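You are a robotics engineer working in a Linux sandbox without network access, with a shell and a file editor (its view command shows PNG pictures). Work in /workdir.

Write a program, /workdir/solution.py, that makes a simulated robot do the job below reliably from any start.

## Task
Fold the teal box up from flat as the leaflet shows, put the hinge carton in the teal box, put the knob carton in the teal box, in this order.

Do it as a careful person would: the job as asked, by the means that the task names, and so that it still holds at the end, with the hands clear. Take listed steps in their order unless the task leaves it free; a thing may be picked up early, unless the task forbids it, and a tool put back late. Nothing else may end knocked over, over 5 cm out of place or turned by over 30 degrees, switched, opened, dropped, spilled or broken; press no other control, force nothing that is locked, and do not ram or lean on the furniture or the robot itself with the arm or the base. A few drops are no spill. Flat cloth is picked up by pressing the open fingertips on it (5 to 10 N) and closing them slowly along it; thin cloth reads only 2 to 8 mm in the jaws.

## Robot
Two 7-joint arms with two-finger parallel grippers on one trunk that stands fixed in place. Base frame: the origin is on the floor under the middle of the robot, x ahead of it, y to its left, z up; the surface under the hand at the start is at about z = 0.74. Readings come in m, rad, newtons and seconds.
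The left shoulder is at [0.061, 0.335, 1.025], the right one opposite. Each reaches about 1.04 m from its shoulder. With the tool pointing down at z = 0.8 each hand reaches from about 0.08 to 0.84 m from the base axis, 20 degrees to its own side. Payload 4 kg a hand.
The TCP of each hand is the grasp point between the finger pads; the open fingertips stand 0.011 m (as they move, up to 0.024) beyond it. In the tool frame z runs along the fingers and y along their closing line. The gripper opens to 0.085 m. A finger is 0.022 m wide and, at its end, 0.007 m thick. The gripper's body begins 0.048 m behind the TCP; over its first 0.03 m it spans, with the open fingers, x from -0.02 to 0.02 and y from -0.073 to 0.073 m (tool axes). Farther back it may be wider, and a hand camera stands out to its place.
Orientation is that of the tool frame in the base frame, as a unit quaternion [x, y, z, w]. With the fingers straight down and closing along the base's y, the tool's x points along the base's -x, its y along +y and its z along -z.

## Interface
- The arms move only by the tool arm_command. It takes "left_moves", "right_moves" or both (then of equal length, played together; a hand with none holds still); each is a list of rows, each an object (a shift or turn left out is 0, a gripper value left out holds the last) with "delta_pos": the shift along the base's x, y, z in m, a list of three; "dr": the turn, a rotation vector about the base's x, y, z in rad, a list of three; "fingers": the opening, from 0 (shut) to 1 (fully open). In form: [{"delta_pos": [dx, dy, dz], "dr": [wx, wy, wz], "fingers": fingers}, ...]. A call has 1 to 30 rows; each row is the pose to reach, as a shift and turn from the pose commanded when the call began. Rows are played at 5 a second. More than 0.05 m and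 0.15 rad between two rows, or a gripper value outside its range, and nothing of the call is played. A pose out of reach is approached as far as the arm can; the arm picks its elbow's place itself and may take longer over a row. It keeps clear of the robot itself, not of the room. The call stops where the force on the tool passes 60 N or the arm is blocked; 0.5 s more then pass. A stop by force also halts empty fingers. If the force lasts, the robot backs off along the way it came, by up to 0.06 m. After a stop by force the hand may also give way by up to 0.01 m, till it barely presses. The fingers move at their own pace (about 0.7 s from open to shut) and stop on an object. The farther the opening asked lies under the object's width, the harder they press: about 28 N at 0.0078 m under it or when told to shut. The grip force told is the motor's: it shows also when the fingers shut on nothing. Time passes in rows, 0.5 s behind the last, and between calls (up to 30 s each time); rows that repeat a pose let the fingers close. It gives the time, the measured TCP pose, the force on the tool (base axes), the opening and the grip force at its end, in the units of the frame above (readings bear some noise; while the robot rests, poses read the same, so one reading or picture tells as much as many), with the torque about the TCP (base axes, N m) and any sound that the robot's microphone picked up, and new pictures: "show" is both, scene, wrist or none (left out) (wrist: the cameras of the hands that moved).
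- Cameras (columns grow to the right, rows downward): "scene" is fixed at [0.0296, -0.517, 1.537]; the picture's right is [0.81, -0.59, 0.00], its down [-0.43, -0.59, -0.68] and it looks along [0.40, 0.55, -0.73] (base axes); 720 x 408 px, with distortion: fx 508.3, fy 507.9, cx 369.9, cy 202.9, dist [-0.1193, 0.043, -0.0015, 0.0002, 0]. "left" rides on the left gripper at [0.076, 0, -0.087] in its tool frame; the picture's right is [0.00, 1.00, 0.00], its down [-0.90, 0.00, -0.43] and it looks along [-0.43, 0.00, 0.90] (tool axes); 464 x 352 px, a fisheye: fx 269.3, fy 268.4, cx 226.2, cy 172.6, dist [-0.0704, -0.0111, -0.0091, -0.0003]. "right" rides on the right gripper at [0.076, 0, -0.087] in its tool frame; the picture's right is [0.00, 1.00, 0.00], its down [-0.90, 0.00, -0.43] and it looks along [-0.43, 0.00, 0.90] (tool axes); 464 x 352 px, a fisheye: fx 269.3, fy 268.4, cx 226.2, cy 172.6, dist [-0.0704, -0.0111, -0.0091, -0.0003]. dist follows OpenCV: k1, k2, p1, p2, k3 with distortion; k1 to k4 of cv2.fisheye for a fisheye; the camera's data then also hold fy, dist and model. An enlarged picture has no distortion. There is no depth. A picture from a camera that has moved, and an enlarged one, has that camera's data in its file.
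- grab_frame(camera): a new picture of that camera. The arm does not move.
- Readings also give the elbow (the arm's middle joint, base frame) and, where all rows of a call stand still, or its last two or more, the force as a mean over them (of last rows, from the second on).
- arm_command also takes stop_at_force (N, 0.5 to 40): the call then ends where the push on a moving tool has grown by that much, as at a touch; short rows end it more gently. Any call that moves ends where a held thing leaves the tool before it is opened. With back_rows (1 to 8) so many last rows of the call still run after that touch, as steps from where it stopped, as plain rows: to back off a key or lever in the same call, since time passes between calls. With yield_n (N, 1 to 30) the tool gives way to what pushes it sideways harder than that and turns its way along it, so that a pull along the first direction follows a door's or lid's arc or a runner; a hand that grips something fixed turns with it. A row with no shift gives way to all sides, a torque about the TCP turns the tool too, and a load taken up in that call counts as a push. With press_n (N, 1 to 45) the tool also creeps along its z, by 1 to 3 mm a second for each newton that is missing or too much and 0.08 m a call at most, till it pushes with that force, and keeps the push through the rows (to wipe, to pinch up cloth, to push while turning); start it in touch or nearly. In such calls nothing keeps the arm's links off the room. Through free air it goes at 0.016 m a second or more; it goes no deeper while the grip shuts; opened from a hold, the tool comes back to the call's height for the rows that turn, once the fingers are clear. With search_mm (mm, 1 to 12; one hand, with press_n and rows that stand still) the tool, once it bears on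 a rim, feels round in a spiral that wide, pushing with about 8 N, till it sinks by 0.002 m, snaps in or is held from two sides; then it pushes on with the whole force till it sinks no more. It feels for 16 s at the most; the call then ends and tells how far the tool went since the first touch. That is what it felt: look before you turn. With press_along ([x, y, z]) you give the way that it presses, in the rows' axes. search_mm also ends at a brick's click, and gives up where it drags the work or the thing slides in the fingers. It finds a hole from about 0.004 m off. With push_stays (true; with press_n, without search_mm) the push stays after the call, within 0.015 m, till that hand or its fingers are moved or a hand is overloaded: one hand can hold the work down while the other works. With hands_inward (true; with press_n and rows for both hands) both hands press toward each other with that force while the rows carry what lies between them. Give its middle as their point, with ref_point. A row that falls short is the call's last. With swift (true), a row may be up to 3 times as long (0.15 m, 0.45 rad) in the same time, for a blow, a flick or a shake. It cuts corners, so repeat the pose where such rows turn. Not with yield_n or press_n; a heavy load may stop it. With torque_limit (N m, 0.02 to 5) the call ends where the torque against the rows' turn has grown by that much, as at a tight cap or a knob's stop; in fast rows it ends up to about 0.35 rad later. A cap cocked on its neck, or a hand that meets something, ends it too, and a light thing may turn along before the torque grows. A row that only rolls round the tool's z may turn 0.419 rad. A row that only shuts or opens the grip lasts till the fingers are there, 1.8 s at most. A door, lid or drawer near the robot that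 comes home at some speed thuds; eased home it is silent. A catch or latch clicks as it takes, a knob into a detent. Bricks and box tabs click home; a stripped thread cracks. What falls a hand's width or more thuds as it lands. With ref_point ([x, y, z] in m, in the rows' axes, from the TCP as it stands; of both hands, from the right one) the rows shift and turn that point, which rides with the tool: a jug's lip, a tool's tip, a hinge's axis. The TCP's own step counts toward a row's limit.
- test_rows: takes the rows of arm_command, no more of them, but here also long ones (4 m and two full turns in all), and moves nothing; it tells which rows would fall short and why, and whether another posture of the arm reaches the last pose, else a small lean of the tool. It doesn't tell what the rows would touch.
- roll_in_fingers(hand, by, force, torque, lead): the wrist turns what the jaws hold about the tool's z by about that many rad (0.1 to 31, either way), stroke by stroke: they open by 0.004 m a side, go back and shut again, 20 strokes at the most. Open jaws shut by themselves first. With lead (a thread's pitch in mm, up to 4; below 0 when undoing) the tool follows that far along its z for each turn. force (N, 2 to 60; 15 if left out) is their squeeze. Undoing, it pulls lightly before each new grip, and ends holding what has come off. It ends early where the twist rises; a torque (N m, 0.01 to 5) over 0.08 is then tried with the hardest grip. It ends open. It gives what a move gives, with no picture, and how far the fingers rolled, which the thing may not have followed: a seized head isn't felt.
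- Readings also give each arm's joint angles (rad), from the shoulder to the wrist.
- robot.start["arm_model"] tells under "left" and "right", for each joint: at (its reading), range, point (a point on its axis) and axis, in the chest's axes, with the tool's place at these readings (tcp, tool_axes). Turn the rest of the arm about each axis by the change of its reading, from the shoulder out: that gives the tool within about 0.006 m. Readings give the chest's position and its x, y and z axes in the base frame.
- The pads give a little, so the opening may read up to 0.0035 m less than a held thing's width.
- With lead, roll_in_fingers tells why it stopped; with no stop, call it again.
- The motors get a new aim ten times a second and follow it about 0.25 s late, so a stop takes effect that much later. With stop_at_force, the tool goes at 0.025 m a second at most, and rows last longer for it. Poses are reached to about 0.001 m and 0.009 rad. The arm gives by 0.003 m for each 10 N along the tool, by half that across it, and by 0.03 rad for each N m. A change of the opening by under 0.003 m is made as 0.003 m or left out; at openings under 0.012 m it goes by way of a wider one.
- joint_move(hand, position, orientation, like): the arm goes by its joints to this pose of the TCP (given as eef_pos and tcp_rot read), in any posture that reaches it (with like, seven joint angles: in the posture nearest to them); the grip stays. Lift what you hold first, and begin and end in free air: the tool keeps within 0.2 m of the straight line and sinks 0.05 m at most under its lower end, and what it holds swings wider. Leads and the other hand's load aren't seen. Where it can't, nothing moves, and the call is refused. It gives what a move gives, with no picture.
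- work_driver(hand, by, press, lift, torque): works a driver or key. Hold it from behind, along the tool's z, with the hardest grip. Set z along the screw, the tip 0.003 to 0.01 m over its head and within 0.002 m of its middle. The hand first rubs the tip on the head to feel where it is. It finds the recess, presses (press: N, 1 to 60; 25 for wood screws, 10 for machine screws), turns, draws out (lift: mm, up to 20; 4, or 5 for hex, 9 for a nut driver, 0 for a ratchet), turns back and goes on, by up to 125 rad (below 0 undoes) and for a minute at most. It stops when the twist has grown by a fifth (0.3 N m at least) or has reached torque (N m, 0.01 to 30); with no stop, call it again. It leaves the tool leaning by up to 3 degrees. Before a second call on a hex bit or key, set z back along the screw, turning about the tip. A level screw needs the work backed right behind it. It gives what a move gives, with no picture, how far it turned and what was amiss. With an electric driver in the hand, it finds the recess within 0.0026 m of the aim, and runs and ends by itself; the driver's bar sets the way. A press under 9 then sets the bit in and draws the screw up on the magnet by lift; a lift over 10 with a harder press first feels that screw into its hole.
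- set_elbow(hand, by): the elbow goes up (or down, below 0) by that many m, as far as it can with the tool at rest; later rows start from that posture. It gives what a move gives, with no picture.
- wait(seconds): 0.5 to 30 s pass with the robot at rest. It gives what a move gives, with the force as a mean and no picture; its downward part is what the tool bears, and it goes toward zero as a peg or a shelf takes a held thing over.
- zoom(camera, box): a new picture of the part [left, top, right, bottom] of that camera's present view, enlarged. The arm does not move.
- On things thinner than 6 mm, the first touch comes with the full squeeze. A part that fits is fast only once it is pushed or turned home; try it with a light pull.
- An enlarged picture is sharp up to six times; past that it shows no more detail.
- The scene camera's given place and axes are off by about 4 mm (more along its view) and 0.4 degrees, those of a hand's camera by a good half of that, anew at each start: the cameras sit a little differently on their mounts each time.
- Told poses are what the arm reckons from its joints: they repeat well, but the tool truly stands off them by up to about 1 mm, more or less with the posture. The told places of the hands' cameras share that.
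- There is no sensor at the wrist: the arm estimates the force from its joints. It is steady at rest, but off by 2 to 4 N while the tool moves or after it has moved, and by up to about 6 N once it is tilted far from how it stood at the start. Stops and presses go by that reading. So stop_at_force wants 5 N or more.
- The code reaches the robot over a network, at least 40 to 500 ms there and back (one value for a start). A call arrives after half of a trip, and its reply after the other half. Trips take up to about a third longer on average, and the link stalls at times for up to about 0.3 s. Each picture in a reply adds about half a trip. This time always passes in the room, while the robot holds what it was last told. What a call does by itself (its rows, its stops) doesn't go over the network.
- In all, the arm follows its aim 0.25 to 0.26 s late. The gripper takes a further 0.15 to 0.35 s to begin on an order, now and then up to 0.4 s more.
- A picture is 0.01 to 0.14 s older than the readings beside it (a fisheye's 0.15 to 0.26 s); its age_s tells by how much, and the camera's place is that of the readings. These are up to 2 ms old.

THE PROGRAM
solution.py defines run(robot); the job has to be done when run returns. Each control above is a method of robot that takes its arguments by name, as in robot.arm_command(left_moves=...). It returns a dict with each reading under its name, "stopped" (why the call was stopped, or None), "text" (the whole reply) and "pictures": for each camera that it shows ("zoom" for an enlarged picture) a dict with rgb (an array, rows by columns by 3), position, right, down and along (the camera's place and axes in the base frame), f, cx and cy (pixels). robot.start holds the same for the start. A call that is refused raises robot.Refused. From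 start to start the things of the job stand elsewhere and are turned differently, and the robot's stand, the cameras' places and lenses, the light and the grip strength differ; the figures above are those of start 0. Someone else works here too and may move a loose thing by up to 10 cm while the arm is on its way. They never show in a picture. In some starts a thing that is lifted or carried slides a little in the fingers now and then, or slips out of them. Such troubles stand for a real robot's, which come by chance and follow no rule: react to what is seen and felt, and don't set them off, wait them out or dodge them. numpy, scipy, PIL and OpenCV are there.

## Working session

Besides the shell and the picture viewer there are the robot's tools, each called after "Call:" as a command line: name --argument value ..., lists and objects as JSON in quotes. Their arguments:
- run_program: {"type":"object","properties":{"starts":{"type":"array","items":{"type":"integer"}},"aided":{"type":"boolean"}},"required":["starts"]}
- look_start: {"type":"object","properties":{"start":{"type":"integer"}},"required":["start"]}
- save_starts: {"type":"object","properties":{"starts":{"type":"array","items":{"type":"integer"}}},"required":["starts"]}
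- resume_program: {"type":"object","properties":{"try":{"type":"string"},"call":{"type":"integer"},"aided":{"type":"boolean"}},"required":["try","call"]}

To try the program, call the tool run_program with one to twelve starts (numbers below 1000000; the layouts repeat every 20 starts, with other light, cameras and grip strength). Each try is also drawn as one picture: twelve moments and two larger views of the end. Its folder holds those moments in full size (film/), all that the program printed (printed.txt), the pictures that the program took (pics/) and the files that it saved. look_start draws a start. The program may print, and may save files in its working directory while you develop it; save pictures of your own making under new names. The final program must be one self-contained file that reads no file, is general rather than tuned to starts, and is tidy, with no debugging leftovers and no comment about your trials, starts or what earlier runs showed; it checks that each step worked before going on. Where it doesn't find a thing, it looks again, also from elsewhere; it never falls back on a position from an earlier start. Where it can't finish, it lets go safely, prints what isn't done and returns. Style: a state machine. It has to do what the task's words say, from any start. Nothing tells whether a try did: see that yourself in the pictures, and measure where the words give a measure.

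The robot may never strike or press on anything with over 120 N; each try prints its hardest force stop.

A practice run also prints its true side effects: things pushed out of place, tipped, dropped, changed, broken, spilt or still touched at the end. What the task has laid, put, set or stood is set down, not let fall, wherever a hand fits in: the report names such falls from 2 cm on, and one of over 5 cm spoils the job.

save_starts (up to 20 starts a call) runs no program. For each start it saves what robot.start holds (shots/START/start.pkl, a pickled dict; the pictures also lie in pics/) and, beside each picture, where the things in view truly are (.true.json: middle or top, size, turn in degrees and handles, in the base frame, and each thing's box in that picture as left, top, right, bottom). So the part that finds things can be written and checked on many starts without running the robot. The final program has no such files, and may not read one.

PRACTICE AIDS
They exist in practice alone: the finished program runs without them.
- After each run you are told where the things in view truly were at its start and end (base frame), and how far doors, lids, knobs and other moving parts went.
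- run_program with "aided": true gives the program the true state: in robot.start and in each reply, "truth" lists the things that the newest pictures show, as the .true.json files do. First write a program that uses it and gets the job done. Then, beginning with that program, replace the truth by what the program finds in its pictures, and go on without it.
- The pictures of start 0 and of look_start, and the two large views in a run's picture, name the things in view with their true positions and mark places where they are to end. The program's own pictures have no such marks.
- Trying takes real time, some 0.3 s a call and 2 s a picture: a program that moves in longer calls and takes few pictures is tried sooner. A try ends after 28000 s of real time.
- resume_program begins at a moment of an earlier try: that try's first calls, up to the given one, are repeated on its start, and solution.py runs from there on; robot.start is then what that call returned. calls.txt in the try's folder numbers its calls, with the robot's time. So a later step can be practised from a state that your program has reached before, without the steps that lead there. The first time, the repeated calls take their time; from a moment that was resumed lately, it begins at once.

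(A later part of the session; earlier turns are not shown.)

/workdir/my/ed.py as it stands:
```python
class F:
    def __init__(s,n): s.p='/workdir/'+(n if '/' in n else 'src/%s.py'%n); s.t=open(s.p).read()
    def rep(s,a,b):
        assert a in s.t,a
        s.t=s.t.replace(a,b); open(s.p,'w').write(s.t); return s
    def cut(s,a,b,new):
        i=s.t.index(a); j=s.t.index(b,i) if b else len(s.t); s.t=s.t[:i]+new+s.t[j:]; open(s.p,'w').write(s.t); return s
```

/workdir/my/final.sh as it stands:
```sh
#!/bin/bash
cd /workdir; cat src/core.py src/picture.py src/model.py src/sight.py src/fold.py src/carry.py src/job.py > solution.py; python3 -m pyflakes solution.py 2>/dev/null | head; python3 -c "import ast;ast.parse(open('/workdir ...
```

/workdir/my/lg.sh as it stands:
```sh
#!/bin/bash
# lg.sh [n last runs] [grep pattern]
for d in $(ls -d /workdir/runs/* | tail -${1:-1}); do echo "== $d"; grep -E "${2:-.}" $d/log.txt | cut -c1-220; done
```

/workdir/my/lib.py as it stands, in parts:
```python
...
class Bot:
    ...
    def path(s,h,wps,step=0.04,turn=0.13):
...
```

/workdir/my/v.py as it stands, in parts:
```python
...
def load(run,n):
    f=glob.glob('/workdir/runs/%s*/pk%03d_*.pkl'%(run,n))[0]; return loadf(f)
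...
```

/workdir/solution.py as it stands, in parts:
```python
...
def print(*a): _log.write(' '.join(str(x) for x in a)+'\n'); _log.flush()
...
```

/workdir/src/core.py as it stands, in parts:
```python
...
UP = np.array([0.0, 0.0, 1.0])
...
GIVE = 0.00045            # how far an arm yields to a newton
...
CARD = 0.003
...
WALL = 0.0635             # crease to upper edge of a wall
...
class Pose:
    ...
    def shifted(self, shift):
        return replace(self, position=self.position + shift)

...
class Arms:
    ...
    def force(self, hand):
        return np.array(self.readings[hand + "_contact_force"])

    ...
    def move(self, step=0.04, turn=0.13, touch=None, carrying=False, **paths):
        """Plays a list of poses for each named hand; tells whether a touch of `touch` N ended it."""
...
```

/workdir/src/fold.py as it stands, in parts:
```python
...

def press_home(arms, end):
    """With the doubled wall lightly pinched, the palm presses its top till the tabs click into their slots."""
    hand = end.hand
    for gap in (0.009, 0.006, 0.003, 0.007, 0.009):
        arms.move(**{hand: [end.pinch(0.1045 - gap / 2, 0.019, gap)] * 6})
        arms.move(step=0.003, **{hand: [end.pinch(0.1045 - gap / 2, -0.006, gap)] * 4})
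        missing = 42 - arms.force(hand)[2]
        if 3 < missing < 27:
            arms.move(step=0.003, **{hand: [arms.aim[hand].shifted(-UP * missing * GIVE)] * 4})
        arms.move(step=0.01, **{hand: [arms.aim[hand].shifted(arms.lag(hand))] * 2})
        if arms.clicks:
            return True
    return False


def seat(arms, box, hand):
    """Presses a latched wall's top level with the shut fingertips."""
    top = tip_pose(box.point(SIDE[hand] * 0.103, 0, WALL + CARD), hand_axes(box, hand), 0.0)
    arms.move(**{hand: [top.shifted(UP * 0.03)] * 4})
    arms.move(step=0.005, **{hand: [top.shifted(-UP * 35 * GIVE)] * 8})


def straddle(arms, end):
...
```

```bash
cd /workdir && my/sm.sh 6
```

```text
072_start109 FB@0 C LW RW LW RW FE FE FE FE LE RE@223 (p9.3 n5) LE RE@288 (p9.3 n6) F@324 P F@359 P DONE 
072_start110 FB@0 C LW RW LW RW FE FE FE FE LE RE@215 (p9.3 n5) LE RE@276 (p9.3 n5) F@308 P F@341 P DONE 
072_start111 FB@0 C LW RW LW RW FE FE FE FE LE RE@213 (p9.2 n5) LE RE@275 (p9.2 n5) F@308 P F@340 P DONE 
072_start112 FB@0 C LW RW LW RW FE FE FE FE LE RE@213 (p9.2 n5) LE RE@273 (p9.2 n5) F@306 P F@338 P DONE 
072_start120 FB@0 C LW RW LW RW FE FE FE FE LE RE@217 (p9.4 n4) LE RE@278 (p9.4 n4) F@311 P F@344 P DONE 
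072_start138 FB@0 C MR@27 LW RW LW RW FE FE FE FE LE RE@248 (p9.3 n5) LE RE@309 (p9.3 n5) F@343 P F@375 P DONE 
```

View /workdir/runs/072_start138/film.png

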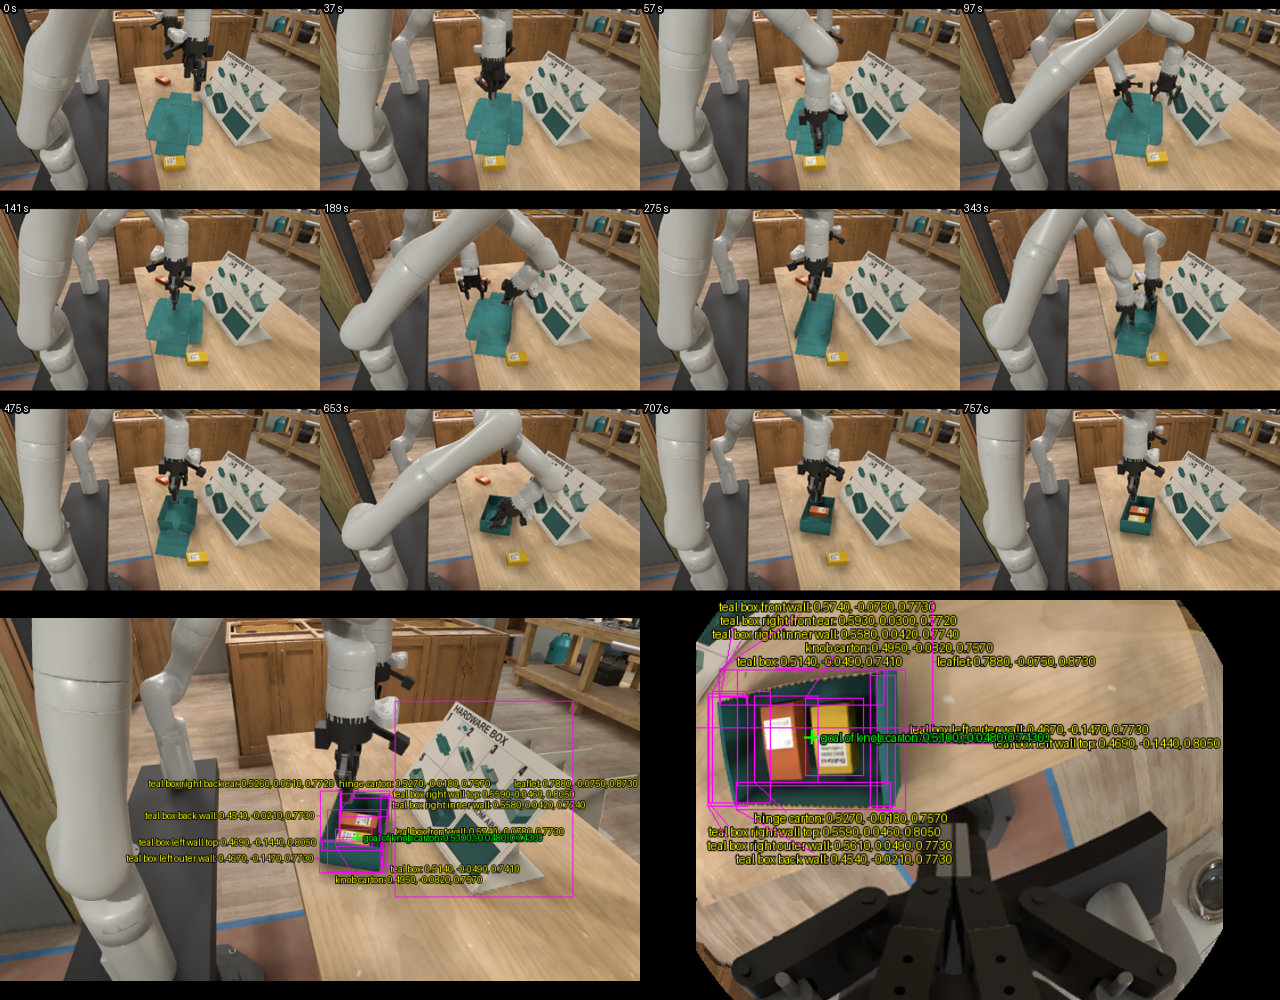

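```bash
cd /workdir && cp -r src my/src_072 && my/final.sh && awk '{ if (length($0)>130) print FILENAME": "FNR": "length($0) }' solution.py | wc -l; awk '{print length($0)}' solution.py | sort -n | tail -3; python3 - <<'E'
import re,ast
t=open('/workdir/solution.py').read(); tree=ast.parse(t)
names=set()
for n in ast.walk(tree):
    if isinstance(n,(ast.FunctionDef,ast.ClassDef)): names.add(n.name)
for n in tree.body:
    if isinstance(n,ast.Assign):
        for x in n.targets: names.add(x.id)
for n in sorted(names):
    if len(re.findall(r'\b'+n+r'\b',t))<2: print('unused?',n)
E
```

```text
 1416  8135 67365 solution.py
14
136
137
143
unused? fetch
unused? find_box
unused? give_up
unused? make_room
unused? pack
```

```bash
cd /workdir && for d in runs/072_*; do echo "== $d"; grep -A5 "^PRESS" $d/log.txt | grep -E "^#" | awk 'NR%5==0' | cut -c1-120; python3 - $d <<'E'
import sys,glob,pickle
d=pickle.load(open(sorted(glob.glob(sys.argv[1]+'/pk*.pkl'))[-1],'rb'))
print({k[9:]:v['now'] for k,v in d['truth'].items() if 'top' in k and 'now' in v}, 'yaw',d['truth']['teal box']['yaw'], 'err',((d['box']-d['tv'])[:2]*1000).round(1))
E
done; grep -B8 -A7 "^PRESS" runs/072_start120/log.txt | head -18 | cut -c1-150
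```

```text
== runs/072_start109
#256 l:101,0,64.7 e-1,0,14 F-1,8,27 
#316 r:-101,0,64.4 e2,0,14 F-5,0,42 
{'left wall top': 90.6, 'right wall top': 92.9} yaw -132.0 err [-1.7  1.7]
== runs/072_start110
#247 l:102,0,65.1 e0,0,14 F0,9,34 
#301 r:-101,0,65.3 e1,1,15 F-8,6,32 
{'left wall top': 90.9, 'right wall top': 90.4} yaw -102.0 err [-1.4  0.6]
== runs/072_start111
#245 l:101,0,64.7 e-1,-1,14 F4,5,30 
#301 r:-102,0,64.8 e1,0,14 F-1,7,32 
{'left wall top': 91.4, 'right wall top': 90.8} yaw 107.0 err [-1.3 -0.2]
== runs/072_start112
#245 l:102,0,65.1 e-1,0,14 F1,5,32 
#298 r:-102,0,65.1 e0,0,14 F-5,8,28 
{'right wall top': 91.1, 'left wall top': 90.7} yaw 92.0 err [-2.  -0.1]
== runs/072_start120
#247 l:103,-1,65.4 e0,-1,15 F-2,10,24 
#304 r:-102,-1,64.9 e0,-1,14 F-6,3,34 
{'right wall top': 85.9, 'left wall top': 90.0} yaw 45.0 err [-1.6  1. ]
== runs/072_start138
#279 l:102,0,65.0 e0,-1,14 F0,10,25 
#336 r:-101,0,64.5 e1,0,14 F-4,4,29 
{'right wall top': 89.4, 'left wall top': 89.2} yaw 64.0 err [-1.8 -0.3]
#235 l:105,-27,35.4 e0,-1,5 F-1,0,8 o9.4 
#236 l:105,-27,35.3 e1,-1,5 F0,-2,8 o9.4 r:-106,0,100.1 e0,0,0 F0,0,0 o69.4 
#237 l:105,-27,35.2 e1,-1,5 F1,-2,8 o9.4 r:-170,0,220.5 e0,0,0 F0,0,1 
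#238 l:105,-27,35.6 e1,-1,5 F0,-2,9 o9.4 r:-170,0,219.9 e0,0,0 F-1,0,-1 
#239 l:105,-25,26.0 e1,0,0 F-2,-1,-3 o10.5 
#240 l:105,-28,18.6 e1,-3,17 F0,6,25 o9.7  heard: click, click
#241 l:105,-28,17.5 e1,-3,24 F0,10,36 o9.7 
#242 l:105,-29,17.7 e0,-1,0 F0,-3,-2 o9.7 
PRESS pinch 9.4 calls 4 True
#243 l:106,-28,19.9 e0,-1,1 F0,-4,0 o40.2 
#244 l:106,-27,49.4 e1,-1,0 F1,1,-1 o40.2 
#245 l:105,-36,102.4 e0,0,0 F0,0,0 o40.2 
#246 l:103,0,96.7 e1,0,0 F-2,-3,0 
#247 l:103,-1,65.4 e0,-1,15 F-2,10,24 
#248 l:104,-1,100.0 e1,0,0 F1,0,-1 r:-170,0,219.6 e0,-1,0 F-1,0,-2 
#249 l:169,0,219.2 e0,0,-1 F-1,1,1 
--
#292 l:170,0,219.7 e1,0,0 F-2,0,-1 
```

```bash
cd /workdir && python3 - <<'E'
import glob,pickle,numpy as np
for r in sorted(glob.glob('runs/06[14]_*')+glob.glob('runs/072_*')):
    last={}; out=[]
    for f in sorted(glob.glob(r+'/pk*.pkl')):
        t=pickle.load(open(f,'rb'))['truth']
        for n in ('teal box','hinge carton','knob carton','leaflet'):
            if n in t:
                c=np.array(t[n]['centre'])
                if n in last and np.linalg.norm(c-last[n])>.012 and c[2]<.7555+(n=='leaflet'): out.append('%s@%s:%d'%(n[0],f.split('/pk')[1][:3],1000*np.linalg.norm(c-last[n])))
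                last[n]=c
    print(r[5:],*out)
E
```

```text
061_start1
061_start18
061_start4
064_start102
064_start103 k@361:56
064_start105 h@057:18
064_start106 k@389:62 k@404:29 k@432:221
064_start107
064_start108 k@290:21 k@407:179
072_start109
072_start110
072_start111
072_start112 k@352:98
072_start120
072_start138 k@057:90
```

```bash
cd /workdir && python3 - <<'E'
import sys; sys.path.insert(0,'my')
from ed import F
f=F('fold')
f.rep('''def press_home(arms, end):''','''def bear_down(arms, hand, force):
    """Tops a downward push up to `force`, where the arm has yielded more than reckoned."""
    missing = force - arms.force(hand)[2]
    if 3 < missing < 27:
        arms.move(step=0.003, **{hand: [arms.aim[hand].shifted(-UP * missing * GIVE)] * 4})


def press_home(arms, end):''')
f.rep('''        missing = 42 - arms.force(hand)[2]
        if 3 < missing < 27:
            arms.move(step=0.003, **{hand: [arms.aim[hand].shifted(-UP * missing * GIVE)] * 4})
''','''        bear_down(arms, hand, 42)
''')
f.rep('''[top.shifted(-UP * 35 * GIVE)] * 8})
''','''[top.shifted(-UP * 35 * GIVE)] * 8})
    bear_down(arms, hand, 36)
''')
f.rep("SIDE[hand] * 0.103, 0, WALL + CARD","SIDE[hand] * 0.1025, 0, WALL + CARD")
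E
for f in core picture model sight fold carry job; do awk -v f=$f '{ if (length($0)>120) print f":"FNR": "$0 }' src/$f.py; done
```

```text
core:176:                 room = min(room, *(clearance(left, right) / 0.015 for left in poses["left"] for right in poses["right"]))
picture:82:         return {name: np.any([coloured(self.balanced, *limits) for limits in ranges], axis=0) for name, ranges in COLOURS.items()}
model:71:         points = np.vstack([crease + polygon(*outline, piece=0.006) @ np.array(axes[:2]) for crease, axes, outline, _ in self.panels()])
model:122: CARTONS = (CartonKind("hinge carton", "orange", (0.095, 0.052, 0.028)), CartonKind("knob carton", "yellow", (0.08, 0.045, 0.028)))
model:137:         return np.array([self.point(u * self.length / 2, v * self.width / 2, w) for u, v in ((1, 1), (-1, 1), (-1, -1), (1, -1))])
model:144:         return [(polygon(*face), True) for face in [high] + [(low[i - 1], low[i], high[i], high[i - 1]) for i in range(4)]]
sight:11:         self.levels = {level: [cv2.resize(image.astype(np.float32), (columns // level, rows // level), interpolation=cv2.INTER_AREA)
sight:50:     evidence = sum(picture.sample(picture.colours["teal"].astype(np.float32) - picture.colours["wood"], grid) for picture in pictures)
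sight:56:         scores = cv2.filter2D(evidence, -1, (2.0 * inside - grown(inside, 3)) / inside.sum(), borderType=cv2.BORDER_CONSTANT)
sight:80: CREASE_STATES = ([([index, Box.EARS["left", side], Box.EARS["right", side]], WALL_STATES) for side, index in Box.WALLS.items()]
sight:131:                 yield View(picture, patch, picture.uncovered), vec(*places.mean(axis=0), TABLE, math.degrees(math.atan2(*spread[::-1])))
sight:141:                             level * vec(0.001, 0.001, 0.001, 1.5), vec(0.03, 0.03, 0.02 if len(views) > 1 else 0.0002, 40))
sight:152:     sightings = [(view, fit_carton([view], guess, kind)) for picture in pictures for view, guess in carton_sightings(picture, kind)]
sight:173:         return [Picture(robot.grab_frame(camera=camera)["pictures"][camera], self.mounts.get(camera, np.zeros(6)), hands)
fold:25:     """The path that swings the upright hand round to the heading of `axes`, by the way that keeps its wrist off its stop."""
fold:34:     arms.move(**{hand: [pose, pose, pose.shifted(UP * max(0.0, APPROACH - box.local(pose.tip())[2]))] for hand, pose in eased.items()})
fold:35:     arms.take_turns({hand: Pose(park_pose(box, hand).position, tool_axes(-UP, arms.aim[hand].axes[:, 0]), 0.0) for hand in hands})
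fold:84:         return pad_pose(hinge + outward * (length * cos(angle) - depth) + UP * (length * sin(angle) + height), outward, axes, 0.06)
fold:89:         arms.move(**{hand: [arms.aim[hand].shifted(UP * max(0.0, above.position[2] - arms.aim[hand].position[2])), above]})
fold:131:         return {hand: [pad_pose(hinge + outward * (WALL + 0.008), outward, hand_axes(box, hand, lean, side * 6, 0), 0.06)],
fold:139:     arms.move(**{hand: turned(arms, box, hand, start.axes) + [above.shifted(box.way(SIDE[hand] * 0.08, 0, 0.05)), above]})
fold:155:         return {hand: [on_arc(hand, 5, 0.07)], OTHER[hand]: [hold_pose(box, OTHER[hand], -SIDE[hand] * 0.048, -side * 0.02, lean)]}
fold:195:     stances = itertools.product(((0, 0), (0, 8), (0, -8), (-6, 0), (-6, -8), (0, -15), (-6, -15)), ((20, 4), (15, 12), (8, 20)))
fold:196:     stance, contact = arms.easiest(itertools.product(stances, holder_poses(box, holder, -side, 0.025 * (side < 0))), plan)
fold:203:     arms.move(**{hand: [on_arc(a, *stance) for a in np.arange(70, 158, 15)[::-1]] + [on_arc(70, *stance).shifted(along * 0.015)]})
fold:219:             return {hand: [end.finger(0.258, 0.01, 0.0, v=0.0), end.finger(0.106, 0.082, 0.072, 22), end.finger(0.064, 0.066, 0.048, 15),
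fold:222:         side = max((1, -1), key=lambda side: arms.reach_margin(hand, End(box, hand, side, 0, None).pinch(0.1, 0.014, 0.01)))
fold:224:         return arms.easiest((End(box, hand, side, tilt, contact) for tilt in tilts for contact in holder_poses(box, OTHER[hand], -side)), plan)
fold:240:         point = self.box.point(SIDE[self.hand] * (HALF_LENGTH + WALL * cos(angle)), self.side * 0.025, WALL * sin(angle) - 0.012)
fold:302:         arms.move(step=0.005, **{hand: [end.finger(u, w, 0.0, v=0.0) for u, w in ((0.241, 0.01), (0.229, 0.022), (0.214, 0.028))]})
fold:304:         arms.move(**{hand: [end.finger(0.115 + radius * cos(a), radius * sin(a), 0.0, v=0.025 * (a - 20) / 70) for a, radius in arc]})
carry:7: WORK_ZONES = ((0.285, 0.045), (0.17, 0.125), (0.07, 0.175))     # half length and width of where the fingers go in folding
carry:62:     """Takes the held carton to above `pose`, high enough to pass over the box; away from the box it is turned while still low."""
carry:69:     arms.move(carrying=True, step=0.03, **{hand: turn + [replace(turn[-1], position=start.position + UP * rise), above]})
carry:104:     return [[vec(cos(way), sin(way), 0) * length for length in np.arange(0.005, 0.3, 0.005)] for way in range(0, 360, 15)]
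carry:128:     return next(shift for shift in sorted(itertools.chain(*shifts()), key=cost) if not hinders(box, carton.shifted(shift), 0.015))
carry:143:     return tip_pose(berth(box, hand, carton, packed) + UP * (carton.height - GRIP_DEPTH), hand_axes(box, hand), carton.width - SQUEEZE)
job:21: MOST_TRIES = collections.defaultdict(lambda: 5, {State.FIND_BOX: 8, State.INSPECT: 150, State.MAKE_ROOM: 10, State.FETCH: 15,
job:56:             self.arms.move(**{hand: [tip_pose(vec(x, SIDE[hand] * y, TABLE + 0.3), tool_axes(-UP, AHEAD), 0.0)] for hand in HANDS})
job:73:         self.arms.move(**{hand: [replace(self.arms.aim[hand], axes=hand_axes(self.box, hand, swing=30))] for hand in HANDS})
```

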